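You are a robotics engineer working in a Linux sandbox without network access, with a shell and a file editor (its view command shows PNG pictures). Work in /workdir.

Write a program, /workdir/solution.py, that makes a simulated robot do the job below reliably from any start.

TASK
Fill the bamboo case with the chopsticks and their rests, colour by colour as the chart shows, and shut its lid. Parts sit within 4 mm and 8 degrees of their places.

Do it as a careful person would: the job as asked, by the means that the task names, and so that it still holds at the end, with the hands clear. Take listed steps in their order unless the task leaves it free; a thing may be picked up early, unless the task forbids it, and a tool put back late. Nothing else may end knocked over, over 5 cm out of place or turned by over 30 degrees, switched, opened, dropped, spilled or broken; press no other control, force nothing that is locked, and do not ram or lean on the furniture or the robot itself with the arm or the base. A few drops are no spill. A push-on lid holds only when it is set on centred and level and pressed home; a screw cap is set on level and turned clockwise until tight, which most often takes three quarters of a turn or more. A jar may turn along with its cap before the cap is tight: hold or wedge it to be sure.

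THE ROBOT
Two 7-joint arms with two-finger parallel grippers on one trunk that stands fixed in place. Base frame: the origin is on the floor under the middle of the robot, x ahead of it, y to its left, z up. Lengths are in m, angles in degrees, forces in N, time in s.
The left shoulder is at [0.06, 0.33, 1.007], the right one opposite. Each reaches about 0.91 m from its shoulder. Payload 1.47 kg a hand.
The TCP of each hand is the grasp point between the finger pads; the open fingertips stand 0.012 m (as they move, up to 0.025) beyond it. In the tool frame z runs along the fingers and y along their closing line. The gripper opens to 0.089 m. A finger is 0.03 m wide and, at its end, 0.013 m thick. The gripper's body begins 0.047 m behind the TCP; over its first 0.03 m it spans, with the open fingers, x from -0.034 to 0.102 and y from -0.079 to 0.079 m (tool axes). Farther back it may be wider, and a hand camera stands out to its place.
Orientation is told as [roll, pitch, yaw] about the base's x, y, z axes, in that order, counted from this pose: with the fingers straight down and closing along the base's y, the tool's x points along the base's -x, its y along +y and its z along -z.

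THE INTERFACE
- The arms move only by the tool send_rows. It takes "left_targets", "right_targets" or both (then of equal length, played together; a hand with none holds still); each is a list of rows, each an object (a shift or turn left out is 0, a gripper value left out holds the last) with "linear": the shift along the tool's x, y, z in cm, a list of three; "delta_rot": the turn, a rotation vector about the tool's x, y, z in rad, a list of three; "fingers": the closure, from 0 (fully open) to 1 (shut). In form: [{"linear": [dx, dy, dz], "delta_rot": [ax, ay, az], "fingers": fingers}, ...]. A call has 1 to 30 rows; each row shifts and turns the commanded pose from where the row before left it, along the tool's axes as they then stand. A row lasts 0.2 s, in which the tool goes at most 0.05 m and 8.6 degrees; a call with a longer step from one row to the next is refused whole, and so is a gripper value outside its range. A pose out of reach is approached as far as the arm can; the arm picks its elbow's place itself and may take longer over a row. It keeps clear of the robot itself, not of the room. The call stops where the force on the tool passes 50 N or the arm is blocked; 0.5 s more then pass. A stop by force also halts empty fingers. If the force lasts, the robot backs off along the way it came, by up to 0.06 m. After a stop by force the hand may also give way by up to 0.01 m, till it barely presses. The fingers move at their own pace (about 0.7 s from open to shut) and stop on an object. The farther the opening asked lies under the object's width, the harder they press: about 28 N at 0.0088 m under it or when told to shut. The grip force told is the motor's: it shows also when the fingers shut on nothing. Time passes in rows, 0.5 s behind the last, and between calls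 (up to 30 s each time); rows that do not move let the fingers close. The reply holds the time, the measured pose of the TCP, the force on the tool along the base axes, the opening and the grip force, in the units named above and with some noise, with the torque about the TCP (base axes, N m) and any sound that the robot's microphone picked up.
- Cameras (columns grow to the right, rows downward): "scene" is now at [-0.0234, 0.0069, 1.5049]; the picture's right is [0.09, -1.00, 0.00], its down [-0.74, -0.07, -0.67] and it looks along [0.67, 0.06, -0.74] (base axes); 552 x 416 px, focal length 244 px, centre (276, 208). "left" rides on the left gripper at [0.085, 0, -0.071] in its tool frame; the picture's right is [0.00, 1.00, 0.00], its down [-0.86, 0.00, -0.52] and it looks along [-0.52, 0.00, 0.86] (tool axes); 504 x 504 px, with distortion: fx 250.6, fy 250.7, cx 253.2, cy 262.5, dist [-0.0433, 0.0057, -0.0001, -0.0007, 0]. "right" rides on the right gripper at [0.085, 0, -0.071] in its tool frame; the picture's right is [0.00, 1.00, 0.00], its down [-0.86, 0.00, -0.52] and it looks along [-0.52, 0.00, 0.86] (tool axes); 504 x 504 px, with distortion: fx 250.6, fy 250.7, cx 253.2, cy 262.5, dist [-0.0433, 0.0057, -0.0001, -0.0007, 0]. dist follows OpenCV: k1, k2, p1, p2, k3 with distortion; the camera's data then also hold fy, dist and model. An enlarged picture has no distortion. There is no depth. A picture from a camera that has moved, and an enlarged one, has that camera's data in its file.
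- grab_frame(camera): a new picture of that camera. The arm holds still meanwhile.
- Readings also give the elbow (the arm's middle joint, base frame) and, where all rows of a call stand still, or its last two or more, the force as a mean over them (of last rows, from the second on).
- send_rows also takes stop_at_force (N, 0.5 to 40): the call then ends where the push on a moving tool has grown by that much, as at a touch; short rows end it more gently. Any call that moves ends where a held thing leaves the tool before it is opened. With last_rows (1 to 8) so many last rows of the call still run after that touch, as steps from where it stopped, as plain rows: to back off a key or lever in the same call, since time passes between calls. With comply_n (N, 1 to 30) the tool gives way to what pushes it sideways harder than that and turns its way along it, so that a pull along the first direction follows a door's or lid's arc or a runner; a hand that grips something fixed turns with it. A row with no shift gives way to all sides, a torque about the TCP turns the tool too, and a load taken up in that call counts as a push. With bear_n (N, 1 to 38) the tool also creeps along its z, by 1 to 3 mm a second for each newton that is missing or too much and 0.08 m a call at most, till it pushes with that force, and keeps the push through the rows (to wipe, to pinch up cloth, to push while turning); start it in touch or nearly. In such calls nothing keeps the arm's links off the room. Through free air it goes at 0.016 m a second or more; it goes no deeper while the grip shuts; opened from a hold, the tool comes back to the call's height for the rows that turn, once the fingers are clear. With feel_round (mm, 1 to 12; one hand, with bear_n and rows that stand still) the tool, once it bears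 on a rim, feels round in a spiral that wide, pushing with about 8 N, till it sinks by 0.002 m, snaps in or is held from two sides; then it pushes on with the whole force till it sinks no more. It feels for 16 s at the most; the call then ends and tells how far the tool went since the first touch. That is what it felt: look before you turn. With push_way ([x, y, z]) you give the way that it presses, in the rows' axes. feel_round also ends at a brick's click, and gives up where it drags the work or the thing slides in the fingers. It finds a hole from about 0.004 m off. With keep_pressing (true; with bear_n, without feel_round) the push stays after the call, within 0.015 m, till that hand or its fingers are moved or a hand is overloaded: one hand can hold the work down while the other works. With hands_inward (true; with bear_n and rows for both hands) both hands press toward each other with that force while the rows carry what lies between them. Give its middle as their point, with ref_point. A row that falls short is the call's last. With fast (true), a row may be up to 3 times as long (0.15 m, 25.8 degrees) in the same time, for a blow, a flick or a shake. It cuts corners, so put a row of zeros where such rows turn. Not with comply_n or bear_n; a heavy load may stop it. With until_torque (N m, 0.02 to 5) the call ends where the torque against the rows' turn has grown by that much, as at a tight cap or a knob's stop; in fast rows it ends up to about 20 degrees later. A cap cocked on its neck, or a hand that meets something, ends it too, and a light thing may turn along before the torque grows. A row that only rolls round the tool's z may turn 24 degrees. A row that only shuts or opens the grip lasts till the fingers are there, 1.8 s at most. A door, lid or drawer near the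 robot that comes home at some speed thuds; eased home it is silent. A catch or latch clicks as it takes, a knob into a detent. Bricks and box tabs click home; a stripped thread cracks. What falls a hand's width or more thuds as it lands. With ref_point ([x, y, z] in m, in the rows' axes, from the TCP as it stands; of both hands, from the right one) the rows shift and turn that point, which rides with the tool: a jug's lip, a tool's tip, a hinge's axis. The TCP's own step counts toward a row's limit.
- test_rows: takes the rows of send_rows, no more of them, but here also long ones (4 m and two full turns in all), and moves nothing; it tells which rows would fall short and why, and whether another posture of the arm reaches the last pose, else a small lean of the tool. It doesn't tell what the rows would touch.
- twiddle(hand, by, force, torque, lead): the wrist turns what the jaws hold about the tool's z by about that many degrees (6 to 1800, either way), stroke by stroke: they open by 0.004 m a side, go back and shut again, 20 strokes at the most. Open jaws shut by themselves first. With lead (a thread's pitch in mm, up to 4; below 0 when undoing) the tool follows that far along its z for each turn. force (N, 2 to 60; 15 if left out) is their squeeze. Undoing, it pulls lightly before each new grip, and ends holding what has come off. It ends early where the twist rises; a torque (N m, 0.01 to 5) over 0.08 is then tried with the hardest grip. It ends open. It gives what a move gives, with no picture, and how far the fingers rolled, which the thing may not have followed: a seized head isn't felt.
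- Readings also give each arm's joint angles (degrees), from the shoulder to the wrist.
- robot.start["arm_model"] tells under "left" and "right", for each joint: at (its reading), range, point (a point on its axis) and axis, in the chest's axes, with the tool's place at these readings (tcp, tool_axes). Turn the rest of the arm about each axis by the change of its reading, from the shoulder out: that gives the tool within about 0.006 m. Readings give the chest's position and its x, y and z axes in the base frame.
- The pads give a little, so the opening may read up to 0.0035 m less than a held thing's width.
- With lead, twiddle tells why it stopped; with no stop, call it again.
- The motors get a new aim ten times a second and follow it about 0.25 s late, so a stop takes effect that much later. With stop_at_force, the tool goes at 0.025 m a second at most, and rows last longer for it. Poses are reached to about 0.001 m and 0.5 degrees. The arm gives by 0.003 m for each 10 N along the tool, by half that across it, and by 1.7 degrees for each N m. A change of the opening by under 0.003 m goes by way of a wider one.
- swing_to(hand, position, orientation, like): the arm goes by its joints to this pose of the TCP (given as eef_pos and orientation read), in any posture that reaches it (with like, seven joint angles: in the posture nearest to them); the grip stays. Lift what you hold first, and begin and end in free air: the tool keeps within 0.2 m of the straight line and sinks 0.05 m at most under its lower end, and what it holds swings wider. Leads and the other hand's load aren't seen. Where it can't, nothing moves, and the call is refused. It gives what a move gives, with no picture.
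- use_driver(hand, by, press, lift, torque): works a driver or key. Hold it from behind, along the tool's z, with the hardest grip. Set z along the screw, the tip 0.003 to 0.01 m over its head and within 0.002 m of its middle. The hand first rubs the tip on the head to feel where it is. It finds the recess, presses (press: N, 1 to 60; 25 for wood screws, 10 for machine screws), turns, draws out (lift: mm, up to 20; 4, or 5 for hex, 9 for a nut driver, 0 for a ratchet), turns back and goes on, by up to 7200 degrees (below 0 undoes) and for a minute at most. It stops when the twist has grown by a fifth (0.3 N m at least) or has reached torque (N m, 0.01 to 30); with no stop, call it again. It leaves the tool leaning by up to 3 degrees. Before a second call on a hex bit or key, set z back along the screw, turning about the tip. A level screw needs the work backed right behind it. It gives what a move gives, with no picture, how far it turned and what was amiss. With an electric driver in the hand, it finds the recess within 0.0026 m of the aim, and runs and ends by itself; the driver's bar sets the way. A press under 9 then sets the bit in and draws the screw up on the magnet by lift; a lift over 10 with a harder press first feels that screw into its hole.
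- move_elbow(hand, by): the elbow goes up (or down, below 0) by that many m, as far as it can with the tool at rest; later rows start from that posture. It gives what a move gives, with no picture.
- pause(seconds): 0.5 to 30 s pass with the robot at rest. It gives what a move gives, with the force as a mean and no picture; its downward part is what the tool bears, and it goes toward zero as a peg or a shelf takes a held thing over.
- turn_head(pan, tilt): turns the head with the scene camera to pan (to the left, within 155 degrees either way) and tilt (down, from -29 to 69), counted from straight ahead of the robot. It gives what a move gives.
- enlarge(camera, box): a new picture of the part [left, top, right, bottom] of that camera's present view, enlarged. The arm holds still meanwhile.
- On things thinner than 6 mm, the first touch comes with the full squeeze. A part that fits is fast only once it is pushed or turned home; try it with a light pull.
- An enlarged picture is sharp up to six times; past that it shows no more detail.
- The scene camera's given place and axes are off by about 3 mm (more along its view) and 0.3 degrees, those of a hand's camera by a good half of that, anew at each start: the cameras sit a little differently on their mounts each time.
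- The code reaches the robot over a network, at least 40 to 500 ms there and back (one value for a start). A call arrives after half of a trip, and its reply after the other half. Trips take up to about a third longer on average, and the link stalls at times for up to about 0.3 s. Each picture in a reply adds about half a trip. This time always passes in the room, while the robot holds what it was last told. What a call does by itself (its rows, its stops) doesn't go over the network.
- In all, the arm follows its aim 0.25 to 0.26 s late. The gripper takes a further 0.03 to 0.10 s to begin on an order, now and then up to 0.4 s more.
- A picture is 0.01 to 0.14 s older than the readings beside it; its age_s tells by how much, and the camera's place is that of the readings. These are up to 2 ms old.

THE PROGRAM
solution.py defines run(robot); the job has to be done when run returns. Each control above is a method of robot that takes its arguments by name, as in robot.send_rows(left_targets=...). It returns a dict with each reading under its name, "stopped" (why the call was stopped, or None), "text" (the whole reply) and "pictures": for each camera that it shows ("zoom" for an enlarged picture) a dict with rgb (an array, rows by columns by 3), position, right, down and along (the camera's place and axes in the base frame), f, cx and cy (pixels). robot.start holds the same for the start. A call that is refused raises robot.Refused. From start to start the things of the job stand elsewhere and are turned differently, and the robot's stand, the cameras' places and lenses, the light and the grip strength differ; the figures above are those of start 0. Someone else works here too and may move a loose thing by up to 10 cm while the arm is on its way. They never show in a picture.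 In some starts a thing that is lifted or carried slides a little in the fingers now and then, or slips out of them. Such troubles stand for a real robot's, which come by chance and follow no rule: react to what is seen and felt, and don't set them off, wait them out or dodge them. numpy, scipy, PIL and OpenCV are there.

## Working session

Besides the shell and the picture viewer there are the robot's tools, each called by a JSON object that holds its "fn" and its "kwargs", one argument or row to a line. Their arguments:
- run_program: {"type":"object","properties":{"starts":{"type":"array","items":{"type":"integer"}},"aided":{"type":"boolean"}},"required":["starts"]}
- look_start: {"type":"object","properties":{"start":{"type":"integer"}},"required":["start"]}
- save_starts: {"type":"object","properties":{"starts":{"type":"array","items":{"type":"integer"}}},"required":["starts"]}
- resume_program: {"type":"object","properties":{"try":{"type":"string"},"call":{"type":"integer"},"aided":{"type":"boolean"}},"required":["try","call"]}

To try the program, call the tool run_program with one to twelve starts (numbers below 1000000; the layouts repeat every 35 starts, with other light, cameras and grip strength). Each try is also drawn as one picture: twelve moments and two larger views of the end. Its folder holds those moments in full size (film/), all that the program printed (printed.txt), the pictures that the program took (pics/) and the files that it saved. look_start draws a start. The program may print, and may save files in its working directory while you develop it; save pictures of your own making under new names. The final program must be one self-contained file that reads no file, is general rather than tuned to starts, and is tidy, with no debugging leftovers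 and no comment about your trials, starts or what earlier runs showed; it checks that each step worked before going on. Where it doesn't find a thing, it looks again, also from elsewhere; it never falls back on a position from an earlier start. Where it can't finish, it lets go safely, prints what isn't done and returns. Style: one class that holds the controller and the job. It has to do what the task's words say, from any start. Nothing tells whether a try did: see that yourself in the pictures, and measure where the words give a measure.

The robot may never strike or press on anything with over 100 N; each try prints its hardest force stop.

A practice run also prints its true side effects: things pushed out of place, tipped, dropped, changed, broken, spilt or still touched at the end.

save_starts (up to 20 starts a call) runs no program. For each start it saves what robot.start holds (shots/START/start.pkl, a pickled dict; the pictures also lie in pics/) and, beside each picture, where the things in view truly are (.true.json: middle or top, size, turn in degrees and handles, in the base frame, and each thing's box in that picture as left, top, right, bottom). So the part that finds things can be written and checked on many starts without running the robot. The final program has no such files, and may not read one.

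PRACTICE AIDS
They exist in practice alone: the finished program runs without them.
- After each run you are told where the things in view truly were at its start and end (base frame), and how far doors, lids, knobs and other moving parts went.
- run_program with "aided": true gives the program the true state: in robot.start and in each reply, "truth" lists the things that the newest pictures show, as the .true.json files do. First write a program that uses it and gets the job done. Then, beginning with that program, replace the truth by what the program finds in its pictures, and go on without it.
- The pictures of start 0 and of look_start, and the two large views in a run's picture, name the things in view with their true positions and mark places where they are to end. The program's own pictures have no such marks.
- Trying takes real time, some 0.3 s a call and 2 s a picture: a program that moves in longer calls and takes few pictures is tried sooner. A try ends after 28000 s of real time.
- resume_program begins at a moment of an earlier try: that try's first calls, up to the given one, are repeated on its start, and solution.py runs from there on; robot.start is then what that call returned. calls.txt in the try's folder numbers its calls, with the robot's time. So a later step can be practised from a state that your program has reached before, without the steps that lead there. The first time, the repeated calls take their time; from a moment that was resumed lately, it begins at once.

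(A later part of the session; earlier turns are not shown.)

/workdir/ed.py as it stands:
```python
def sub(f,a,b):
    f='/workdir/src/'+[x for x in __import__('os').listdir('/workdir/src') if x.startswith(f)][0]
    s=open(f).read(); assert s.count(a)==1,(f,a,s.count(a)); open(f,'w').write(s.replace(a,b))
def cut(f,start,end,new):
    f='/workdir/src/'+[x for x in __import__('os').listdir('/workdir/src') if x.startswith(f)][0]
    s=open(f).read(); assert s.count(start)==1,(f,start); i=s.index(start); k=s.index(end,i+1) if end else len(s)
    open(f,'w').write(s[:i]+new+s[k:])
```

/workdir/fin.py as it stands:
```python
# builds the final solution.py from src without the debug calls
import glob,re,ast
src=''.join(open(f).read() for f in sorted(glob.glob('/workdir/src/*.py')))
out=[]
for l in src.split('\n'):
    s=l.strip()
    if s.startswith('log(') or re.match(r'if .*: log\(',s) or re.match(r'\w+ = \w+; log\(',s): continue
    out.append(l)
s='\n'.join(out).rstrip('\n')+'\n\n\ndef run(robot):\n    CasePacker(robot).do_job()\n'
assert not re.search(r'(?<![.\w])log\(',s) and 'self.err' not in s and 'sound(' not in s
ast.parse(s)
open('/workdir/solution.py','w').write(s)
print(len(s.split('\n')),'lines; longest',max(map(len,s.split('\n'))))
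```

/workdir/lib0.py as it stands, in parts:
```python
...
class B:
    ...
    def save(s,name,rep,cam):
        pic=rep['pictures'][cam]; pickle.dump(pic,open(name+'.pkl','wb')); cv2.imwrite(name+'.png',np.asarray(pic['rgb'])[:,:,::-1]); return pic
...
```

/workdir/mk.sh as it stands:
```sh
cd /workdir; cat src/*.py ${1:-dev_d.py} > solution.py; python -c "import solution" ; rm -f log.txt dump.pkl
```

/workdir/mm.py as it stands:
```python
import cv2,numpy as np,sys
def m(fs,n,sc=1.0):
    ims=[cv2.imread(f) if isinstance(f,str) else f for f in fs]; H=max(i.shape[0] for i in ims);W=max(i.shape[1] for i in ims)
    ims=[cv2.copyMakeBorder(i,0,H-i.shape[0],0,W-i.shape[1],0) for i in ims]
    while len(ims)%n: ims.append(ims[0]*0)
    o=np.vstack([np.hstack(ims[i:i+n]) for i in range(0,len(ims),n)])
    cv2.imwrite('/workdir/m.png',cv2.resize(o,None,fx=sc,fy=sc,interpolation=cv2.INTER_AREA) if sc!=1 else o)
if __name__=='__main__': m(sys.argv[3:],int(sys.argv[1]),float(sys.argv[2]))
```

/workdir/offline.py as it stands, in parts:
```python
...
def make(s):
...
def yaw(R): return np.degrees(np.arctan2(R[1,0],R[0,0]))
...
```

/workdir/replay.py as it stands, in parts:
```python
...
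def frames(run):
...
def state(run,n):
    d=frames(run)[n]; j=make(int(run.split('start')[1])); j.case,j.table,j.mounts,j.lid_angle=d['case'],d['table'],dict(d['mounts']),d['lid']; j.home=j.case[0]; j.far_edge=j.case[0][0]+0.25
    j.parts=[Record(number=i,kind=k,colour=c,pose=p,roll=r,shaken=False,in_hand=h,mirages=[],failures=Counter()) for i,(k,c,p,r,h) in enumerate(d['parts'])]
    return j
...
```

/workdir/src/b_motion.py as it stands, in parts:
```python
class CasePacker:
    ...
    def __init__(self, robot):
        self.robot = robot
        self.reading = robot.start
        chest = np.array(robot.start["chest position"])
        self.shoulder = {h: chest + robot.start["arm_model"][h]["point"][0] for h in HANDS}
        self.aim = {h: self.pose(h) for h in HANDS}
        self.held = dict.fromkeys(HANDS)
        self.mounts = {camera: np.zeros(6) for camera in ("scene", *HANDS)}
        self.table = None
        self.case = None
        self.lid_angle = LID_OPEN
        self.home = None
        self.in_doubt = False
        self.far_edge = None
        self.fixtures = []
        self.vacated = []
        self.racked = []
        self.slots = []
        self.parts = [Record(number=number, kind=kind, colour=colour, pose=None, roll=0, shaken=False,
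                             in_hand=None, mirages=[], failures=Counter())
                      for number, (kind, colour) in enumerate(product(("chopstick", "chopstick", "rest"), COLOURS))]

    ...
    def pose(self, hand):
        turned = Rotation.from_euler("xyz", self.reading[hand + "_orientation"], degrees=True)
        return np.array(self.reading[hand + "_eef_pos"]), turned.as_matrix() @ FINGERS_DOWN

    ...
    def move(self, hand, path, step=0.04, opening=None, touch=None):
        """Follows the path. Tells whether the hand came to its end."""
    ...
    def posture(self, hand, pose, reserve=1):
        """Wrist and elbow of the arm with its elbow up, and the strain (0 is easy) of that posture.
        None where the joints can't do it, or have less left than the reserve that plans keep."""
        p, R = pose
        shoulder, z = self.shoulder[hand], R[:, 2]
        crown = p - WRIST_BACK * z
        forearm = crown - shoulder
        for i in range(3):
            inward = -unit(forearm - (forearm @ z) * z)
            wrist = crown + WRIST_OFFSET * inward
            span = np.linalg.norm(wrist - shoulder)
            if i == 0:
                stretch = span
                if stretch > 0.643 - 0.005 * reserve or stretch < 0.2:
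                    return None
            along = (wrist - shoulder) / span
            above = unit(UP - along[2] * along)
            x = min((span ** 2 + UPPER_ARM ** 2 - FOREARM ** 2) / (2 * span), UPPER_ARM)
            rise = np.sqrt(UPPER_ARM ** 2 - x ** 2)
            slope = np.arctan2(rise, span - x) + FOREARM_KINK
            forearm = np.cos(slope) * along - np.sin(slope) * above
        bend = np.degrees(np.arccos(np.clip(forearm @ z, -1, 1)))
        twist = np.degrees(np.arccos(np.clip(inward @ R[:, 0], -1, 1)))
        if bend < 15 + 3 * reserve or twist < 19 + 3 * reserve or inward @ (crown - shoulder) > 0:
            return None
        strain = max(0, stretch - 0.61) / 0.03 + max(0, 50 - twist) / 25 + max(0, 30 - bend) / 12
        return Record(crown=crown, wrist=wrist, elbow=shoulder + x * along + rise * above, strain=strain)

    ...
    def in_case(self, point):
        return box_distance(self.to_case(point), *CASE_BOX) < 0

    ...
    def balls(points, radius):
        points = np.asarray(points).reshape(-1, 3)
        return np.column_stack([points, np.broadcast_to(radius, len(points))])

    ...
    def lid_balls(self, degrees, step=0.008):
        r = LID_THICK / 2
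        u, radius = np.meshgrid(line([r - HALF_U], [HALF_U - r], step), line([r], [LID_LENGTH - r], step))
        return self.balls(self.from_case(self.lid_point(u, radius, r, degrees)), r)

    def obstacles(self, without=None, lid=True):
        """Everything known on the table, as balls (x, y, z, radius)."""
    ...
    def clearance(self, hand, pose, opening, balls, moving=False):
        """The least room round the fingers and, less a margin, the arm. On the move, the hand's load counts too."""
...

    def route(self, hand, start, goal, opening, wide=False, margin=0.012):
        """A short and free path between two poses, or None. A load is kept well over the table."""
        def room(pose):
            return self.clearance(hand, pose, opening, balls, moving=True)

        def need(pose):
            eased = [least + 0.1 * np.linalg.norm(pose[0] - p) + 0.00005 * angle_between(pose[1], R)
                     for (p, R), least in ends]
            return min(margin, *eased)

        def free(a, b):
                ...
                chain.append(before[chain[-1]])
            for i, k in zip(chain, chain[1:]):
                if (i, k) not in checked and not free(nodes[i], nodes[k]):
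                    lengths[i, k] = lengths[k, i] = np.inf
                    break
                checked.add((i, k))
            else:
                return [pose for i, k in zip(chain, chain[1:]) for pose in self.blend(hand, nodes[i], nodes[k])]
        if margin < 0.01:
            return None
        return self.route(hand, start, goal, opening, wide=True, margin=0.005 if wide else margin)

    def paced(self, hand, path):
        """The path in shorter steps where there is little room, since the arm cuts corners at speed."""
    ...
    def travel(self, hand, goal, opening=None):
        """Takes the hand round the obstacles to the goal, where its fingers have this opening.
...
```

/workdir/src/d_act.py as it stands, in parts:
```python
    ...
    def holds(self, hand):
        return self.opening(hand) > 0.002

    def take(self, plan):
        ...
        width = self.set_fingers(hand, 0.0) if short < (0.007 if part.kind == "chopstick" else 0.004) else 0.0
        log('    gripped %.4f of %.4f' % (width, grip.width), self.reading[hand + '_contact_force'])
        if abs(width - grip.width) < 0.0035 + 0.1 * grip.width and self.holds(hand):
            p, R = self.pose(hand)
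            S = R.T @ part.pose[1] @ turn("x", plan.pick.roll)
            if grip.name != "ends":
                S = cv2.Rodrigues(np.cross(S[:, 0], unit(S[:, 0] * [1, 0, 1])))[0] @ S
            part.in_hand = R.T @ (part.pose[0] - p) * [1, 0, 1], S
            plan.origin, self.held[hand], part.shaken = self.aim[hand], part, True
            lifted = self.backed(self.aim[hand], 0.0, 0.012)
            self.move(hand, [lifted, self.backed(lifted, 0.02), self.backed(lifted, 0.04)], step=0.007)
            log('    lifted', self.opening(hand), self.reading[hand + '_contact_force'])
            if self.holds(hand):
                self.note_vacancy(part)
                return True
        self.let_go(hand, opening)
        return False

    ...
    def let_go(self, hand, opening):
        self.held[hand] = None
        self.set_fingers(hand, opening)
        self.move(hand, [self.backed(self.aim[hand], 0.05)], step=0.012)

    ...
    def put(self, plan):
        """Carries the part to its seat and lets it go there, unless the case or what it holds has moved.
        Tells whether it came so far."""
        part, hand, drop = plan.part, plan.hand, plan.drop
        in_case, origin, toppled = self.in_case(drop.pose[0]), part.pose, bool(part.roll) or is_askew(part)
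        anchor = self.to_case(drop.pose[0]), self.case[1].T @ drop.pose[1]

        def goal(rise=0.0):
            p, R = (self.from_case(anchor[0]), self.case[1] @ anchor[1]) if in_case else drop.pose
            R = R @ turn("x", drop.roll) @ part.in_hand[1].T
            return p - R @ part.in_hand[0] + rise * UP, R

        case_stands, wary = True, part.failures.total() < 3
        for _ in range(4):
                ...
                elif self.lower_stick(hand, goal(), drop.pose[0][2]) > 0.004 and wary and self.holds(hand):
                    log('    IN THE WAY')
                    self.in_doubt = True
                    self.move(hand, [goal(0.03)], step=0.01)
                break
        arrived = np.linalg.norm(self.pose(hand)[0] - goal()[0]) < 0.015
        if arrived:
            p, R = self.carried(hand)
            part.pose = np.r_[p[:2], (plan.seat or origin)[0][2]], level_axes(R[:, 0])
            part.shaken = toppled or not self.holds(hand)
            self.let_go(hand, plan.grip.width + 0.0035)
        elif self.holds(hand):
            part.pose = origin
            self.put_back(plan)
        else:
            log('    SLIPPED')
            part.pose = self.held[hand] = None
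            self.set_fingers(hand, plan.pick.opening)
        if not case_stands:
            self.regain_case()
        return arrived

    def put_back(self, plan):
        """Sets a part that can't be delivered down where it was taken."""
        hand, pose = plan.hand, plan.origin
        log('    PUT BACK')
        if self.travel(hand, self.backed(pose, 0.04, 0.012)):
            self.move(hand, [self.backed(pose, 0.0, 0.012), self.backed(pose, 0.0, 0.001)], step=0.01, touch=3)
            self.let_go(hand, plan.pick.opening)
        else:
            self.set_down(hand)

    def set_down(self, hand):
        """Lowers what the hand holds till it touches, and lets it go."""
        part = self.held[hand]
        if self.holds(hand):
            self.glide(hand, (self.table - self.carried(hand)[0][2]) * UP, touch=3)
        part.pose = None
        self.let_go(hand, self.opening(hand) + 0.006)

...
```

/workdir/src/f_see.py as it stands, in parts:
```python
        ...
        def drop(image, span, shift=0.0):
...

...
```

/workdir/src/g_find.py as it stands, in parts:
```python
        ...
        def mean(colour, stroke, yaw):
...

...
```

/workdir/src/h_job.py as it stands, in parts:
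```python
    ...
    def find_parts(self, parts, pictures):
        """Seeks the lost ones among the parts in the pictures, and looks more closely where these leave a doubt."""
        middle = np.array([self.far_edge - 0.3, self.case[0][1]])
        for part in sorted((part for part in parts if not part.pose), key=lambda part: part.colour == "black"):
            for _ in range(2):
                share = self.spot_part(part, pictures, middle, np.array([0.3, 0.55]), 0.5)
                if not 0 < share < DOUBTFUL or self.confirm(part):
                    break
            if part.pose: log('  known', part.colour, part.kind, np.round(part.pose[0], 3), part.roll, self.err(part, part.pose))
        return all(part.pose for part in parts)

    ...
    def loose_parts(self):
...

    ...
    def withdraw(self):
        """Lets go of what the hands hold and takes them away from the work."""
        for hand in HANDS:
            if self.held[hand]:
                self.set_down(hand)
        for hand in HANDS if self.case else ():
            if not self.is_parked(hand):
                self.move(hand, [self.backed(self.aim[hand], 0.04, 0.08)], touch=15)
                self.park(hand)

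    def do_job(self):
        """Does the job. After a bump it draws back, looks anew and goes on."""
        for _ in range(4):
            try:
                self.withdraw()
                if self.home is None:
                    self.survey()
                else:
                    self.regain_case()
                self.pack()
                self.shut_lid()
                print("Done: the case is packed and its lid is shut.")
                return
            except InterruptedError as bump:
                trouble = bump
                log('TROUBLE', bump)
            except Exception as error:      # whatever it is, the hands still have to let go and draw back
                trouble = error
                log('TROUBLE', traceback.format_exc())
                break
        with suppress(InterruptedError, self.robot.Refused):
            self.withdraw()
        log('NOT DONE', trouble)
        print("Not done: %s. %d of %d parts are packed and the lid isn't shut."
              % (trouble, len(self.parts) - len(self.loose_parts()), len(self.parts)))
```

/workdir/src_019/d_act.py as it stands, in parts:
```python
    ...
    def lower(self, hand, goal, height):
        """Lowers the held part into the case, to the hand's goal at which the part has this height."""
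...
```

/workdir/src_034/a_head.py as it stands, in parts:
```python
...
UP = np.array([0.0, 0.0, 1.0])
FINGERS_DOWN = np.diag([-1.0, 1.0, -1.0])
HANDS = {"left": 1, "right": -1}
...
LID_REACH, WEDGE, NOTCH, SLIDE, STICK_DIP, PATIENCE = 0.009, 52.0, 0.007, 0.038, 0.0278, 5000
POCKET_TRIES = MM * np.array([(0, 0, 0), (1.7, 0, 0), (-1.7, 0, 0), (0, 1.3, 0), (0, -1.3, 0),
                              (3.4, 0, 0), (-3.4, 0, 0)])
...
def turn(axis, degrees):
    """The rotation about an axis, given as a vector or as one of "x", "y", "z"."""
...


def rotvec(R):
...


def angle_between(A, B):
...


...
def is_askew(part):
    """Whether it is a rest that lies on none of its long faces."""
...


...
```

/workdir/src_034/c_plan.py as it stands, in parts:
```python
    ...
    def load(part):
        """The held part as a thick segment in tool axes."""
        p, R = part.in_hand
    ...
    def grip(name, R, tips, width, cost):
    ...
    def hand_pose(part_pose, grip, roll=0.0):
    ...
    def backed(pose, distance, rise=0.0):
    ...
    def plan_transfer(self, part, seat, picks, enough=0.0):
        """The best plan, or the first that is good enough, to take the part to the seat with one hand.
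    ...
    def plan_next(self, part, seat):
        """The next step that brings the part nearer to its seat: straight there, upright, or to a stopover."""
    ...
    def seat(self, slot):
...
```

View /workdir/runs/035_start2084/film.png

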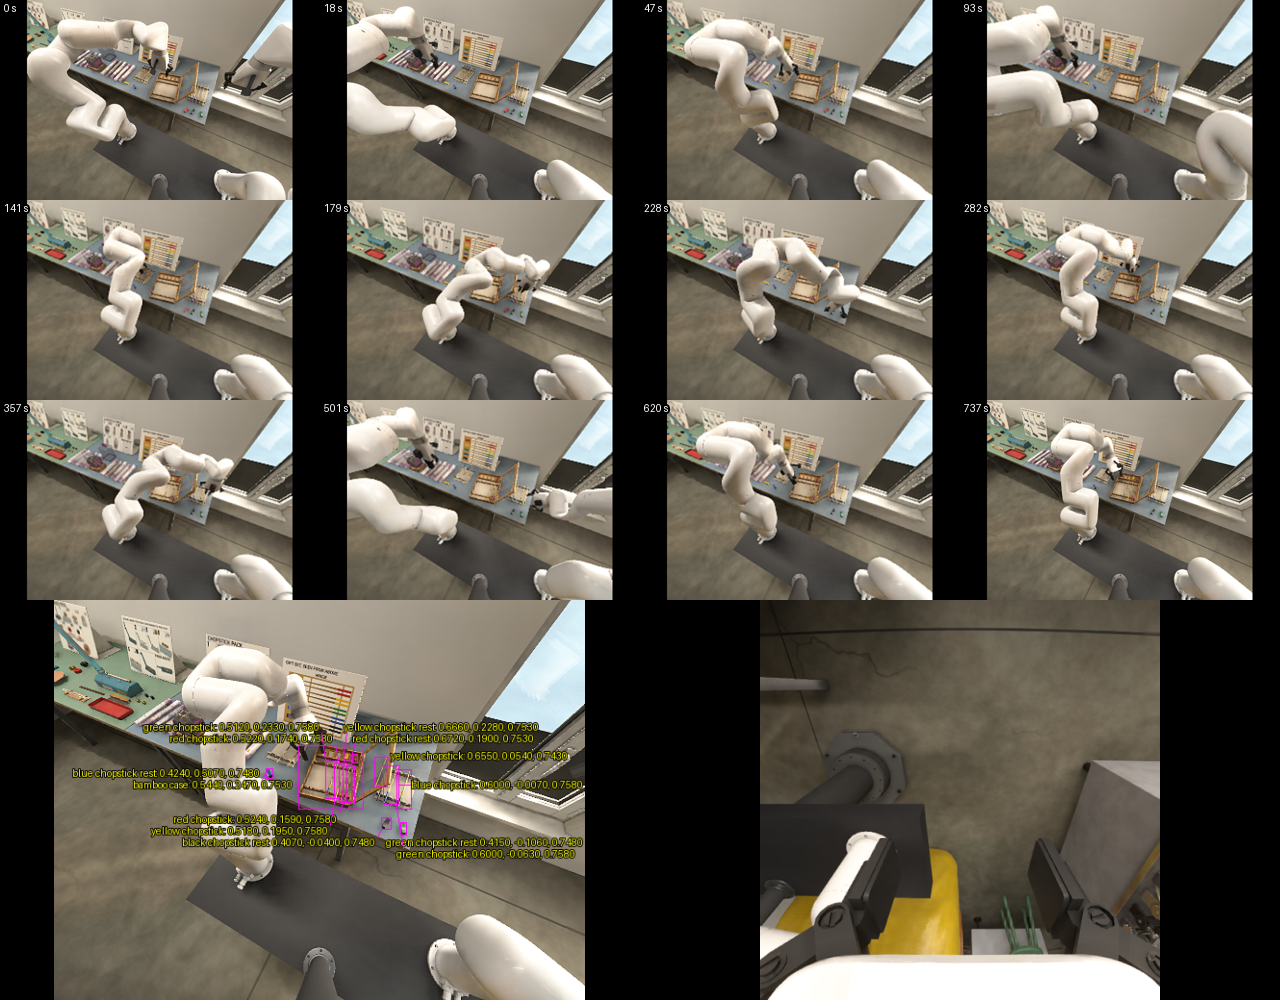

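```bash
cd /workdir && ls runs/035_start2084/ runs/035_start2084/film; awk '$2>515 && $2<580' runs/035_start2084/calls.txt | cut -c1-220; cat offline.py; cat t_clr.py | head -40
```

```text
runs/035_start2084/:
calls.txt
dump.pkl
film
film.png
log.txt
pics
printed.txt
solution.py

runs/035_start2084/film:
00_0s.png
01_18s.png
02_47s.png
03_93s.png
04_141s.png
05_179s.png
06_228s.png
07_282s.png
08_357s.png
09_501s.png
10_620s.png
11_737s.png
327 518.5 s send_rows
328 518.5 s grab_frame
329 524.0 s test_rows
330 528.6 s send_rows
331 530.3 s swing_to
332 530.7 s test_rows
333 537.4 s send_rows
334 538.2 s send_rows
335 538.3 s grab_frame
336 538.5 s test_rows
337 539.9 s send_rows
338 540.0 s grab_frame
339 541.4 s send_rows
340 542.6 s send_rows
341 544.4 s send_rows
342 545.4 s send_rows
343 547.8 s send_rows
344 548.6 s test_rows
345 553.3 s send_rows
346 554.4 s send_rows
347 555.4 s send_rows
348 557.2 s send_rows
349 562.7 s send_rows
350 562.9 s test_rows
351 567.1 s send_rows
352 567.3 s grab_frame
353 567.4 s enlarge
354 567.6 s enlarge
355 567.8 s enlarge
356 568.0 s enlarge
357 571.8 s swing_to
358 571.9 s test_rows
359 575.5 s send_rows
360 576.7 s send_rows
361 576.8 s grab_frame
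362 577.0 s test_rows
363 578.4 s send_rows
364 578.5 s grab_frame
365 579.1 s test_rows
import sys,pickle,json,time,types,glob,numpy as np
np.set_printoptions(suppress=True,linewidth=200,precision=2)
def log(*a): pass
def sound(r): return []
exec(''.join(open(f).read() for f in sorted(glob.glob('/workdir/src/*.py'))))
class Rob: pass
def truth(s):
    T={}
    for c in ['scene','left','right']:
        for t in json.load(open(f'/workdir/shots/{s%35}/pics/000_{c}.true.json'))['things']: T[(t['name'],tuple(t['centre']))]=t
    return [t for t in T.values() if 'yaw' in t and 'lid' not in t['name']]
def make(s):
    r=Rob(); r.start=pickle.load(open(f'/workdir/shots/{s%35}/start.pkl','rb')); j=CasePacker(r); j.table=0.74; j.parts=[]
    for t in truth(s):
        c=np.array(t['centre']); R=turn('z',t['yaw'])
        if 'case' in t['name']: j.case=(np.array([c[0],c[1],0.74]),R)
        elif t['name'].split()[0] in COLOURS:
            kind='rest' if t['name'].endswith('rest') else 'chopstick'; c[2]=0.7485 if kind=='rest' else 0.758
            j.parts.append(Record(number=len(j.parts),kind=kind,colour=t['name'].split()[0],pose=(c,R),roll=0,shaken=False,mirages=[],failures=Counter()))
            if kind=='chopstick':
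                for e in (-1,1): j.fixtures.append(j.balls(c+line((e*RACK_RAIL,-0.014,0.003),(e*RACK_RAIL,0.014,0.003),0.004)@R.T,0.003))
    j.slots=[Record(kind=k,colour=c,v=(2-r)*ROW_PITCH+sd*(1 if r<4 else -1)*PAIR_HALF,part=None) for r,c in enumerate(COLOURS) for k,sd in (('chopstick',1),('chopstick',-1),('rest',0))]
    j.home=j.case[0]; return j
def yaw(R): return np.degrees(np.arctan2(R[1,0],R[0,0]))
def pic(j,name,d):
    p=j.picture(name.split('_')[0] if name[0] in 'lr' else 'scene',d); p.hand=d.get('hand'); return p
def pano(j,D):
    w=D['scene']; canvas=cv2.resize(np.float32(w['rgb']),None,fx=3,fy=3,interpolation=cv2.INTER_CUBIC); base=canvas.copy()
    for k in D:
        if not k.startswith('tile'): continue
        z=D[k]; sc=3*w['f']/z['f']; sh=[3*w[c]-sc*(z[c]-0.5)-0.5 for c in('cx','cy')]
        l,t=int(sh[0])+2,int(sh[1])+2; r,b=l+548,t+412
        sharp=cv2.warpAffine(np.float32(z['rgb']),np.column_stack([sc*np.eye(2),sh]),(r,b),flags=cv2.INTER_CUBIC,borderMode=cv2.BORDER_REPLICATE)[t:,l:]
        reg=canvas[t:b,l:r]; reg[:]=sharp*np.median((reg+1)/(sharp.clip(0)+1))
    return j.picture('scene',{**w,'rgb':canvas.clip(0,255),**{k:3*w[k] for k in('f','cx','cy')}})
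def overlay(j,p,outline,pose,size=360,pad=12,radius=0.0015):
    E=j.edges(p,outline,pose,radius); P,g,m=E.points,E.gradient,E.miss
    if not len(P): return np.zeros((size,size,3),np.uint8)
    u=j.project(p,P); c=(u.min(0)+u.max(0))/2; sc=size/((u.max(0)-u.min(0)).max()+2*pad)
    im=cv2.warpAffine(p.rgb.astype(np.uint8)[:,:,::-1],np.column_stack([sc*np.eye(2),size/2-sc*(c-0.5)-0.5]),(size,size),flags=cv2.INTER_CUBIC)
    for q,e,gg in zip((u-c)*sc+size/2-0.5,m,g):
        ok=abs(e)<max(0.0008*np.linalg.norm(gg),1.0)
        cv2.circle(im,tuple(np.round(q*16).astype(int)),18,(255,255,0) if ok else (255,0,255),-1,cv2.LINE_AA,4)
    return im
CasePacker.err=lambda *a:''
import sys; sys.argv=['x','025']
from t_rec import *
e=E[31]; j,t,part=setup(e)
part.pose=(np.array([0.612,0.073,0.754]),turn('z',t['yaw']))
slot=[s for s in j.slots if not s.part and (s.kind,s.colour)==(e.kind,e.colour)][0]
t0=time.time(); print(j.plan_next(part,j.seat(slot)),time.time()-t0,len(j.racked))
t0=time.time(); p=j.plan_clearing(part,slot); print(p and (p.part.colour,j.to_case(p.part.pose[0]),p.hand,p.cost,p.grip.name,p.pick,p.seat[0],p.drop.roll),time.time()-t0)
```

```bash
cd /workdir && cat > t_bump.py <<'E'
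from replay import *
import matplotlib; matplotlib.use('Agg')
run='035_start2084'; j=state(run,68); d=frames(run)[68]
part=min((q for q in j.parts if q.kind=='chopstick' and q.colour=='yellow'),key=lambda q:q.pose[0][1]); print(part.pose[0], 'case',j.case[0],yaw(j.case[1]))
slot=[s for s in j.slots if s.colour=='yellow' and abs(s.v-0.03)<1e-3][0]
x=j.case[0][0]+0.35
j.reading=dict(j.reading)
plan=j.plan_next(part,j.seat(slot)); print(plan.hand,plan.cost,plan.grip.name,plan.pick,plan.drop.roll)
part.failures['left',(0,0.025)]+=1
plan=j.plan_next(part,j.seat(slot)); print(plan.hand,plan.cost,plan.grip.name,plan.pick,plan.drop.roll)
h='left'; pose=j.hand_pose(part.pose,plan.grip,plan.pick.roll); p,R=pose
part.in_hand=R.T@(part.pose[0]-p),R.T@part.pose[1]; j.held[h]=part
start=j.backed(j.backed(pose,0,0.012),0.04)
S=plan.drop.pose[1]@turn('x',plan.drop.roll)@part.in_hand[1].T; goal=plan.drop.pose[0]-S@part.in_hand[0]+0.03*UP,S
print('stop at',goal[0]+[0.0338,-0.1228,0.1951], 'goal',goal[0])
j.opening=lambda h:0.006; j.aim[h]=start
path=j.route(h,start,goal,0.006); P=j.paced(h,path); balls=j.obstacles(without=part); lid=j.lid_balls(120)
prev=start
for i,q in enumerate(P):
    print(i+1,np.round(1000*q[0]),'step %.0f %.1f'%(1000*np.linalg.norm(q[0]-prev[0]),angle_between(q[1],prev[1])),'z',q[1][:,2].round(2),'room %.1f'%(1000*j.clearance(h,q,0.006,balls,True)),'lid %.1f'%(1000*j.clearance(h,q,0.006,lid,True)), 'twist', np.round(j.posture(h,q,0).strain,2)); prev=q
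E
python t_bump.py
```

```text
Traceback (most recent call last):
  File "/workdir/t_bump.py", line 2, in <module>
    import matplotlib; matplotlib.use('Agg')
    ^^^^^^^^^^^^^^^^^
ModuleNotFoundError: No module named 'matplotlib'
```

```bash
cd /workdir && sed -i '/matplotlib/d' t_bump.py && python t_bump.py
```

```text
[ 0.6  -0.09  0.76] case [0.54 0.25 0.74] -170.80007212679055
left 2.5537827160493833 (0, 0.0) namespace(roll=0, opening=0.01599090909090909, cost=0.0) 28
left 2.5537827160493833 (0, 0.0) namespace(roll=0, opening=0.01599090909090909, cost=0.0) 28
stop at [0.55 0.1  1.  ] goal [0.52 0.22 0.81]
1 [598. -93. 858.] step 27 0.0 z [-0.  0. -1.] room 60.9 lid 60.9 twist 0.19
2 [598. -93. 886.] step 27 0.0 z [-0.  0. -1.] room 60.9 lid 60.9 twist 0.36
3 [598. -93. 913.] step 28 0.0 z [-0.  0. -1.] room 61.9 lid 61.9 twist 0.56
4 [598. -93. 941.] step 27 0.0 z [-0.  0. -1.] room 71.3 lid 71.3 twist 0.8
5 [591. -68. 950.] step 27 2.3 z [ 0.01 -0.04 -1.  ] room 52.3 lid 52.3 twist 0.03
6 [588. -56. 955.] step 14 1.2 z [ 0.01 -0.06 -1.  ] room 41.4 lid 41.4 twist 0.0
7 [585. -44. 960.] step 14 1.2 z [ 0.01 -0.08 -1.  ] room 31.9 lid 31.9 twist 0.0
8 [582. -32. 965.] step 14 1.2 z [ 0.02 -0.09 -1.  ] room 25.3 lid 25.3 twist 0.0
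9 [578. -19. 970.] step 14 1.2 z [ 0.02 -0.11 -0.99] room 23.5 lid 23.5 twist 0.0
10 [575.  -7. 975.] step 14 1.2 z [ 0.02 -0.13 -0.99] room 23.1 lid 23.1 twist 0.0
11 [572.   5. 979.] step 14 1.2 z [ 0.02 -0.15 -0.99] room 13.8 lid 13.8 twist 0.0
12 [569.  17. 984.] step 14 1.2 z [ 0.03 -0.17 -0.99] room 8.0 lid 8.0 twist 0.0
13 [565.  29. 989.] step 14 1.2 z [ 0.03 -0.19 -0.98] room 12.8 lid 12.8 twist 0.0
14 [562.  42. 994.] step 14 1.2 z [ 0.03 -0.21 -0.98] room 19.9 lid 19.9 twist 0.0
15 [559.  54. 999.] step 14 1.2 z [ 0.04 -0.22 -0.97] room 27.5 lid 27.5 twist 0.0
16 [ 556.   66. 1004.] step 14 1.2 z [ 0.04 -0.24 -0.97] room 36.1 lid 36.1 twist 0.0
17 [ 553.   78. 1008.] step 14 1.2 z [ 0.04 -0.26 -0.96] room 46.7 lid 46.7 twist 0.0
18 [548.  94. 986.] step 28 1.5 z [ 0.05 -0.28 -0.96] room 44.9 lid 44.9 twist 0.0
19 [544. 110. 964.] step 28 1.5 z [ 0.05 -0.31 -0.95] room 47.7 lid 47.7 twist 0.0
20 [540. 126. 942.] step 28 1.5 z [ 0.05 -0.33 -0.94] room 50.7 lid 50.7 twist 0.0
21 [536. 142. 920.] step 28 1.5 z [ 0.06 -0.35 -0.93] room 53.6 lid 53.6 twist 0.0
22 [532. 157. 897.] step 28 1.5 z [ 0.06 -0.38 -0.92] room 56.5 lid 56.5 twist 0.0
23 [528. 173. 875.] step 28 1.5 z [ 0.06 -0.4  -0.92] room 59.6 lid 59.6 twist 0.0
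24 [523. 189. 853.] step 28 1.5 z [ 0.07 -0.42 -0.91] room 62.4 lid 62.4 twist 0.0
25 [521. 197. 842.] step 14 0.7 z [ 0.07 -0.43 -0.9 ] room 52.7 lid 64.0 twist 0.0
26 [519. 205. 831.] step 14 0.7 z [ 0.07 -0.44 -0.89] room 41.9 lid 58.6 twist 0.0
27 [517. 213. 819.] step 14 0.7 z [ 0.07 -0.45 -0.89] room 31.1 lid 47.5 twist 0.0
28 [515. 221. 808.] step 14 0.7 z [ 0.08 -0.46 -0.88] room 20.3 lid 36.4 twist 0.0
```

```bash
cd /workdir && grep -m1 chart runs/035_start2084/log.txt; cat > dev_l.py <<'E'


import time, traceback, pickle
T0=time.time()
def log(*a): print(*a)
def sound(r): return [l for l in r['text'].split('\n') if 'heard' in l.lower()]
def run(robot):
    np.set_printoptions(suppress=True, linewidth=250, precision=3)
    print(robot.start['text'])
    for c in 'scene','left': robot.grab_frame(camera=c)
    r=robot.enlarge(camera='scene',box=[200,60,440,240])
E
sh mk.sh dev_l.py
```

```text
chart ['red', 'yellow', 'green', 'blue', 'black'] 0.8217453612014053 0.6028342920827947
```

{"fn": "resume_program", "kwargs": {
  "try": "035_start2084",
  "call": 345,
  "aided": true
}}

```text
start 2084: the program ran to its end; ended at 554 s after 3 calls; force stops 1, the hardest at 74 N; side effects: gift lid is still touched; stick yellow b is still touched; picture: runs/036_start2084/film.png
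truly, at the start (base frame, m): bamboo case middle [0.545, 0.247, 0.753], turned -171.0 degrees; red chopstick rest middle [0.397, 0.007, 0.748], turned -30.0 degrees; red chopstick middle [0.6, 0.533, 0.758], turned 0.0 degrees; red chopstick middle [0.6, -0.035, 0.758], turned 180.0 degrees; yellow chopstick rest middle [0.428, 0.598, 0.748], turned -91.0 degrees; yellow chopstick middle [0.6, 0.477, 0.758], turned 0.0 degrees; yellow chopstick middle [0.6, -0.091, 0.758], turned 180.0 degrees; green chopstick rest middle [0.415, -0.106, 0.748], turned -161.0 degrees; green chopstick middle [0.6, 0.561, 0.758], turned 0.0 degrees; green chopstick middle [0.6, -0.063, 0.758], turned 180.0 degrees; blue chopstick rest middle [0.424, 0.507, 0.748], turned -127.0 degrees; blue chopstick middle [0.6, 0.449, 0.758], turned 0.0 degrees; blue chopstick middle [0.6, -0.007, 0.758], turned 180.0 degrees; black chopstick rest middle [0.407, -0.04, 0.748], turned -12.0 degrees; black chopstick middle [0.6, 0.505, 0.758], turned 0.0 degrees; black chopstick middle [0.6, 0.021, 0.758], turned 180.0 degrees
truly, at the end (base frame, m): bamboo case middle [0.545, 0.246, 0.753], turned -171.0 degrees; red chopstick rest middle [0.673, 0.189, 0.753], turned 10.0 degrees; red chopstick middle [0.524, 0.158, 0.758], turned -171.0 degrees; red chopstick middle [0.522, 0.174, 0.758], turned -171.0 degrees; yellow chopstick rest middle [0.428, 0.598, 0.748], turned -91.0 degrees; yellow chopstick middle [0.518, 0.196, 0.758], turned -171.0 degrees; yellow chopstick middle [0.551, 0.091, 0.981], turned -163.0 degrees; green chopstick rest middle [0.415, -0.106, 0.748], turned -161.0 degrees; green chopstick middle [0.6, 0.561, 0.758], turned 0.0 degrees; green chopstick middle [0.6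, -0.063, 0.758], turned 180.0 degrees; blue chopstick rest middle [0.424, 0.507, 0.748], turned -127.0 degrees; blue chopstick middle [0.6, 0.449, 0.758], turned 0.0 degrees; blue chopstick middle [0.6, -0.007, 0.758], turned 180.0 degrees; black chopstick rest middle [0.407, -0.04, 0.748], turned -12.0 degrees; black chopstick middle [0.6, 0.505, 0.758], turned 0.0 degrees; black chopstick middle [0.6, 0.021, 0.758], turned 180.0 degrees
clock: 553.2
left_eef_pos: [0.5497, 0.099, 1.0037]
left_orientation: [20.5, 3.0, -174.8]
left_contact_force: [-1.7, -0.8, 4.1]
left_ft_torque: [-0.03, 0.08, -0.01]
left_grip_width: 0.0057
left_finger_force: 27.2
left_joint angles: [7.6, 4.4, 11.8, 110.1, 20.0, 55.8, 14.1]
left_elbow: [0.1295, 0.311, 1.2954]
right_eef_pos: [0.3285, -0.5607, 1.047]
right_orientation: [-0.1, 0.0, -179.9]
right_contact_force: [-0.3, 0.6, 0.6]
right_ft_torque: [0.0, 0.0, -0.04]
right_grip_width: 0.0801
right_finger_force: 0.0
right_joint angles: [-20.9, -25.4, -16.1, 127.2, -6.9, 77.5, -34.1]
right_elbow: [-0.0224, -0.3134, 1.2942]
left joints allow a turn about the tool's z of: [190.0, -160.0]
chest position: [-0.0001, 0.0002, 1.0068]
chest axes: [[1.0, 0.0001, 0.0002], [-0.0001, 1.0, -0.0002], [-0.0002, 0.0002, 1.0]]
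head pan, tilt: [25.7, 57.3]
stops so far: 1, the hardest at 74 N
stopped in row 21 (left hand): the force on the tool passed its limit at 74 N (the readings are from after the stop); the commanded pose is now the measured one
```

```bash
cd /workdir && ls runs/036_start2084/pics runs/036_start2084/film; python - <<'E'
import cv2,glob,numpy as np
fs=sorted(glob.glob('runs/036_start2084/pics/*.png'))[-3:]
print(fs)
ims=[cv2.imread(f) for f in fs]
ims=[cv2.resize(i,(int(i.shape[1]*520/i.shape[0]),520)) for i in ims]
cv2.imwrite('m.png',np.hstack(ims))
E
```

```text
runs/036_start2084/film:
00_0s.png
01_25s.png
02_54s.png
03_84s.png
04_132s.png
05_168s.png
06_202s.png
07_252s.png
08_319s.png
09_394s.png
10_490s.png
11_554s.png

runs/036_start2084/pics:
388_scene.json
388_scene.png
389_left.json
389_left.png
390_zoom.json
390_zoom.png
['runs/036_start2084/pics/388_scene.png', 'runs/036_start2084/pics/389_left.png', 'runs/036_start2084/pics/390_zoom.png']
```

View /workdir/m.png

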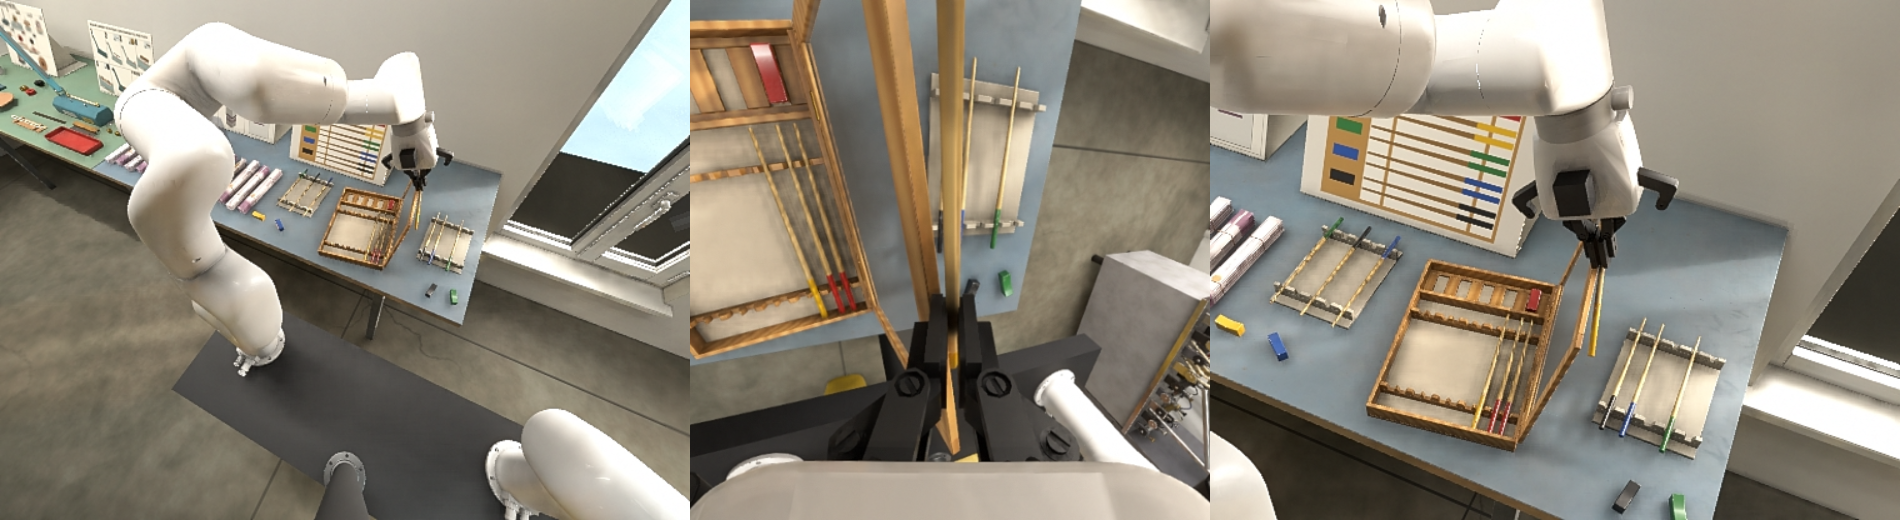

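```bash
cd /workdir && cat t_full.py; nproc
```

```text
from replay import *
import os
def filled(s,n):
    j=make(s); j.far_edge=0.85
    for sl in j.slots[:n]:
        p=[p for p in j.loose_parts() if (p.kind,p.colour)==(sl.kind,sl.colour)][0]; sl.part=p; p.pose=j.seat(sl)
    return j
def frame(j,run,f):
    x=json.load(open(sorted(glob.glob(f'runs/{run}/pics/*_scene.json'),key=num)[-1])); x['rgb']=cv2.imread(f)[:,:,::-1]
    return pano(j,{'scene':x})
if __name__=='__main__':
    out=[]
    for d in sorted(glob.glob('runs/02[3-7]_*')+glob.glob('runs/03[01]_*')):
        run=d.split('/')[1]; s=int(run.split('start')[1])
        if not glob.glob(d+'/pics/*_scene.json') or not glob.glob(d+'/film/*'): continue
        for f in sorted(glob.glob(d+'/film/*.png'))[7:11]:
            j=filled(s,15); P=frame(j,run,f)
            pose=j.fit([P],j.case_outline,j.case,(0.003,0.003,0,0,0,0.015),FINE)
            m=j.match([P],j.case_outline,pose); lid=j.match([P],j.lid_outline,j.lid_pose(120))
            if m>0.6 and lid>0.4: out.append((run,f,pose,m)); print(f,'%.2f %.2f'%(m,lid))
    pickle.dump(out,open('full.pkl','wb')); print(len(out))
    ims=[]
    for run,f,pose,m in out:
        j=filled(int(run.split('start')[1]),15); ims.append(overlay(j,frame(j,run,f),j.case_outline,pose,200))
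    while len(ims)%8: ims.append(ims[0]*0)
    cv2.imwrite('m.png',np.vstack([np.hstack(ims[i:i+8]) for i in range(0,len(ims),8)]))
2
```

```bash
cd /workdir && cat > t_legs.py <<'E'
# collects the carrying and return legs of every layout
from offline import *
import copy
legs=[]
for s in range(int(sys.argv[1]),35,2):
    j=make(s); x=j.case[0][0]+0.28; j.far_edge=x-0.06
    x=max(p.pose[0][0] for p in j.parts)+0.22; y=j.case[0][1]+0.1
    j.fixtures.append(j.balls(np.stack(np.broadcast_arrays(x,(y+np.arange(-0.5,0.6,0.03))[:,None],0.74+np.arange(0,0.28,0.03)),-1),0.025))
    last=None
    for slot in j.slots:
        parts=[p for p in j.loose_parts() if (p.kind,p.colour)==(slot.kind,slot.colour)]
        plans=[pl for pl in (j.plan_transfer(p,j.seat(slot),{}) for p in parts) if pl]
        if plans:
            plan=max(plans,key=lambda p:p.cost); part,h=plan.part,plan.hand
            pose=j.hand_pose(part.pose,plan.grip,plan.pick.roll); p,R=pose
            part.in_hand=R.T@(part.pose[0]-p),R.T@part.pose[1]@turn('x',plan.pick.roll)
            start=j.backed(j.backed(pose,0,0.012),0.04)
            S=plan.drop.pose[1]@turn('x',plan.drop.roll)@part.in_hand[1].T; goal=plan.drop.pose[0]-S@part.in_hand[0]+0.03*UP,S
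            st=lambda: dict(s=s,case=j.case,fixtures=j.fixtures,parts=copy.deepcopy(j.parts),hand=h)
            a=last[1] if last and last[0]==h else (j.shoulder[h]+[0.5,0.15*HANDS[h],0.07],turn('z',180.)@FINGERS_DOWN)
            legs.append(dict(st(),held=None,a=a,b=j.backed(pose,0.05),opening=plan.pick.opening))
            legs.append(dict(st(),held=part.number,a=start,b=goal,opening=plan.grip.width))
            last=h,j.backed((goal[0]-0.03*UP,goal[1]),0.05)
        else: part=parts[0]
        slot.part=part; part.pose=j.seat(slot)
pickle.dump(legs,open(f'legs{sys.argv[1]}.pkl','wb')); print(len(legs))
E
cat > t_legs2.py <<'E'
from offline import *
rows=[]; J={}
for L in pickle.load(open(f'legs{sys.argv[1]}.pkl','rb')):
    j=J.get(L['s']) or J.setdefault(L['s'],make(L['s'])); j.case,j.fixtures,j.parts=L['case'],L['fixtures'],L['parts']; h=L['hand']
    j.held={'left':None,'right':None}; j.held[h]=None if L['held'] is None else j.parts[L['held']]
    t=time.time(); path=j.route(h,L['a'],L['b'],L['opening']); t=time.time()-t
    if path is None: rows.append([L['s'],L['held'] is not None,t,np.nan,np.nan,np.nan,np.nan]); continue
    path=[L['a']]+path; fine=[(p+k*(q-p),R@cv2.Rodrigues(k*rotvec(R.T@S))[0]) for (p,R),(q,S) in zip(path,path[1:]) for k in (1/3,2/3,1)]
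    far=[f for f in fine if min(np.linalg.norm(f[0]-L[e][0]) for e in 'ab')>0.1]
    lid=j.lid_balls(120); allb=j.obstacles(without=j.held[h])
    arms=[j.posture(h,f,0) for f in path]
    rows.append([L['s'],L['held'] is not None,t,min([j.clearance(h,f,L['opening'],lid,True) for f in far]+[1]),min([j.clearance(h,f,L['opening'],allb,True) for f in far]+[1]),sum(np.linalg.norm(b[0]-a[0]) for a,b in zip(path,path[1:])),max(a.strain if a else 9 for a in arms)])
np.save(f'legs_{sys.argv[2]}{sys.argv[1]}.npy',np.array(rows,float))
E
cat > t_legs3.py <<'E'
import numpy as np,sys
np.set_printoptions(suppress=True,linewidth=200,precision=2)
for name in sys.argv[1:]:
    A=np.vstack([np.load(f'legs_{name}{i}.npy') for i in (0,1)])
    for held in 0,1:
        B=A[A[:,1]==held]; print(name,'held',held,len(B),'none',np.isnan(B[:,3]).sum(),'time mean %.2f max %.1f'%(B[:,2].mean(),B[:,2].max()),'len %.3f'%np.nanmean(B[:,5]),'strain>1',(B[:,6]>1).sum(),'>1.5',(B[:,6]>1.5).sum())
        for k,n in ((3,'lid'),(4,'all')): print('   ',n,'under 5,8,12,16,20,25 mm:',[int((B[:,k]<t/1000).sum()) for t in (5,8,12,16,20,25)])
E
export OMP_NUM_THREADS=1; time (python t_legs.py 0 & python t_legs.py 1; wait); time (python t_legs2.py 0 old & python t_legs2.py 1 old; wait); python t_legs3.py old
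```

```text
504
520
old held 0 512 none 0 time mean 0.08 max 2.9 len 0.353 strain>1 12 >1.5 3
    lid under 5,8,12,16,20,25 mm: [0, 0, 4, 14, 21, 31]
    all under 5,8,12,16,20,25 mm: [0, 0, 4, 14, 21, 36]
old held 1 512 none 0 time mean 0.24 max 2.5 len 0.338 strain>1 23 >1.5 2
    lid under 5,8,12,16,20,25 mm: [0, 2, 16, 62, 105, 158]
    all under 5,8,12,16,20,25 mm: [0, 2, 16, 67, 122, 215]
real	7m56.459s
user	14m59.289s
sys	0m0.403s

real	1m40.646s
user	3m15.183s
sys	0m0.603s
```

```bash
cd /workdir && python - <<'E'
from ed import *
sub('b','''    def route(self, hand, start, goal, opening, wide=False, margin=0.012):
        """A short and free path between two poses, or None. A load is kept well over the table."""
''','''    def route(self, hand, start, goal, opening):
        """A path between two poses with as much room round it as can be had, or None."""
        paths = (self.short_route(hand, start, goal, opening, margin, wide) for margin, wide in ROUTE_MARGINS)
        return next(filter(None, paths), None)

    def short_route(self, hand, start, goal, opening, margin, wide):
        """A short path that keeps the margin, save near its ends, or None. A load is kept well over the table."""
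''')
sub('b','''        if margin < 0.01:
            return None
        return self.route(hand, start, goal, opening, wide=True, margin=0.005 if wide else margin)
''','''        return None
''')
sub('a','''POCKET_TRIES =''','''ROUTE_MARGINS = (0.035, False), (0.022, False), (0.012, False), (0.012, True), (0.005, True)
POCKET_TRIES =''')
E
export OMP_NUM_THREADS=1; time (python t_legs2.py 0 new & python t_legs2.py 1 new; wait); python t_legs3.py old new
```

```text
old held 0 512 none 0 time mean 0.08 max 2.9 len 0.353 strain>1 12 >1.5 3
    lid under 5,8,12,16,20,25 mm: [0, 0, 4, 14, 21, 31]
    all under 5,8,12,16,20,25 mm: [0, 0, 4, 14, 21, 36]
old held 1 512 none 0 time mean 0.24 max 2.5 len 0.338 strain>1 23 >1.5 2
    lid under 5,8,12,16,20,25 mm: [0, 2, 16, 62, 105, 158]
    all under 5,8,12,16,20,25 mm: [0, 2, 16, 67, 122, 215]
new held 0 512 none 0 time mean 0.18 max 5.8 len 0.359 strain>1 11 >1.5 3
    lid under 5,8,12,16,20,25 mm: [0, 0, 1, 3, 9, 16]
    all under 5,8,12,16,20,25 mm: [0, 0, 1, 3, 9, 16]
new held 1 512 none 0 time mean 0.30 max 3.3 len 0.368 strain>1 17 >1.5 2
    lid under 5,8,12,16,20,25 mm: [0, 0, 1, 4, 9, 17]
    all under 5,8,12,16,20,25 mm: [0, 0, 1, 4, 9, 17]
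real	2m23.018s
user	4m41.915s
sys	0m0.830s
```

```bash
cd /workdir && grep -n "origin" src/*.py | cut -c1-160; python - <<'E'
from ed import *
sub('b','''                             in_hand=None, mirages=[], failures=Counter())''','''                             in_hand=None, origin=None, mirages=[], failures=Counter())''')
sub('d','''            plan.origin, self.held[hand], part.shaken = self.aim[hand], part, True
''','''            part.origin = Record(pose=part.pose, hand_pose=self.aim[hand], opening=opening)
            self.held[hand], part.shaken = part, True
''')
sub('d','''        in_case, origin, toppled = self.in_case(drop.pose[0]), part.pose, bool(part.roll) or is_askew(part)
''','''        in_case, toppled = self.in_case(drop.pose[0]), bool(part.roll) or is_askew(part)
''')
sub('d','(plan.seat or origin)[0][2]','(plan.seat or part.origin.pose)[0][2]')
sub('d','''            part.pose = origin
            self.put_back(plan)
''','''            self.put_back(hand)
''')
cut('d','''    def put_back(self, plan):''','''    def set_down''','''    def put_back(self, hand):
        """Sets a part that can't be delivered down where it was taken or, failing that, where it is."""
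        part = self.held[hand]
        origin, part.origin = part.origin, None
        log('    PUT BACK')
        if origin and self.holds(hand) and self.travel(hand, self.backed(origin.hand_pose, 0.04, 0.012)):
            self.move(hand, [self.backed(origin.hand_pose, 0.0, rise) for rise in (0.012, 0.001)], step=0.01, touch=3)
            part.pose = origin.pose
            self.let_go(hand, origin.opening)
        else:
            self.set_down(hand)

''')
sub('h','''            if self.held[hand]:
                self.set_down(hand)
''','''            if self.held[hand]:
                self.move(hand, [self.backed(self.aim[hand], 0.02, 0.04)], touch=15)
                self.put_back(hand)
''')
sub('h','''        with suppress(InterruptedError, self.robot.Refused):
            self.withdraw()
''','''        for _ in range(2):
            with suppress(InterruptedError, self.robot.Refused):
                self.withdraw()
''')
E
python fin.py; python - <<'E'
import numpy as np
from offline import *
A=np.vstack([np.load(f'legs_new{i}.npy') for i in (0,1)]); O=np.vstack([np.load(f'legs_old{i}.npy') for i in (0,1)])
print([(s,int(yaw(make(s).case[1])),int((O[O[:,0]==s,3]<0.016).sum()),int((A[A[:,0]==s,3]<0.02).sum()),int((A[A[:,0]==s,6]>1).sum())) for s in range(35)])
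E
```

```text
src/d_act.py:65:            plan.origin, self.held[hand], part.shaken = self.aim[hand], part, True
src/d_act.py:128:        in_case, origin, toppled = self.in_case(drop.pose[0]), part.pose, bool(part.roll) or is_askew(part)
src/d_act.py:161:            part.pose = np.r_[p[:2], (plan.seat or origin)[0][2]], level_axes(R[:, 0])
src/d_act.py:165:            part.pose = origin
src/d_act.py:177:        hand, pose = plan.hand, plan.origin
src/e_lid.py:5:        origin = self.from_case(self.lid_point(way.side * HALF_U, way.radius, LID_THICK / 2, degrees))
src/e_lid.py:14:        corner = origin + (reach + opening / 2 * abs(s)) * inward - reach * s / c / 2 * normal
1952 lines; longest 120
[(0, -87, 4, 0, 0), (1, -97, 2, 0, 0), (2, -100, 0, 0, 0), (3, -90, 3, 0, 1), (4, -92, 2, 0, 0), (5, -9, 2, 6, 4), (6, -91, 1, 0, 0), (7, -90, 1, 0, 0), (8, -19, 2, 5, 3), (9, -95, 3, 0, 0), (10, -92, 2, 0, 0), (11, -75, 2, 0, 0), (12, -86, 4, 0, 0), (13, -86, 2, 0, 0), (14, -90, 3, 0, 0), (15, -89, 2, 0, 0), (16, -68, 2, 0, 0), (17, -99, 0, 0, 0), (18, -92, 3, 0, 0), (19, -171, 8, 4, 2), (20, -88, 1, 0, 0), (21, -81, 1, 0, 0), (22, -80, 1, 0, 0), (23, -88, 1, 0, 0), (24, -92, 1, 0, 0), (25, -96, 1, 0, 0), (26, -13, 2, 0, 3), (27, -84, 2, 0, 0), (28, -92, 3, 0, 1), (29, -91, 3, 0, 0), (30, -92, 3, 0, 0), (31, -96, 0, 0, 0), (32, -91, 4, 0, 1), (33, -83, 2, 0, 0), (34, -6, 3, 3, 13)]
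```

```bash
cd /workdir && sh mk.sh
```

```text
(no output)
```

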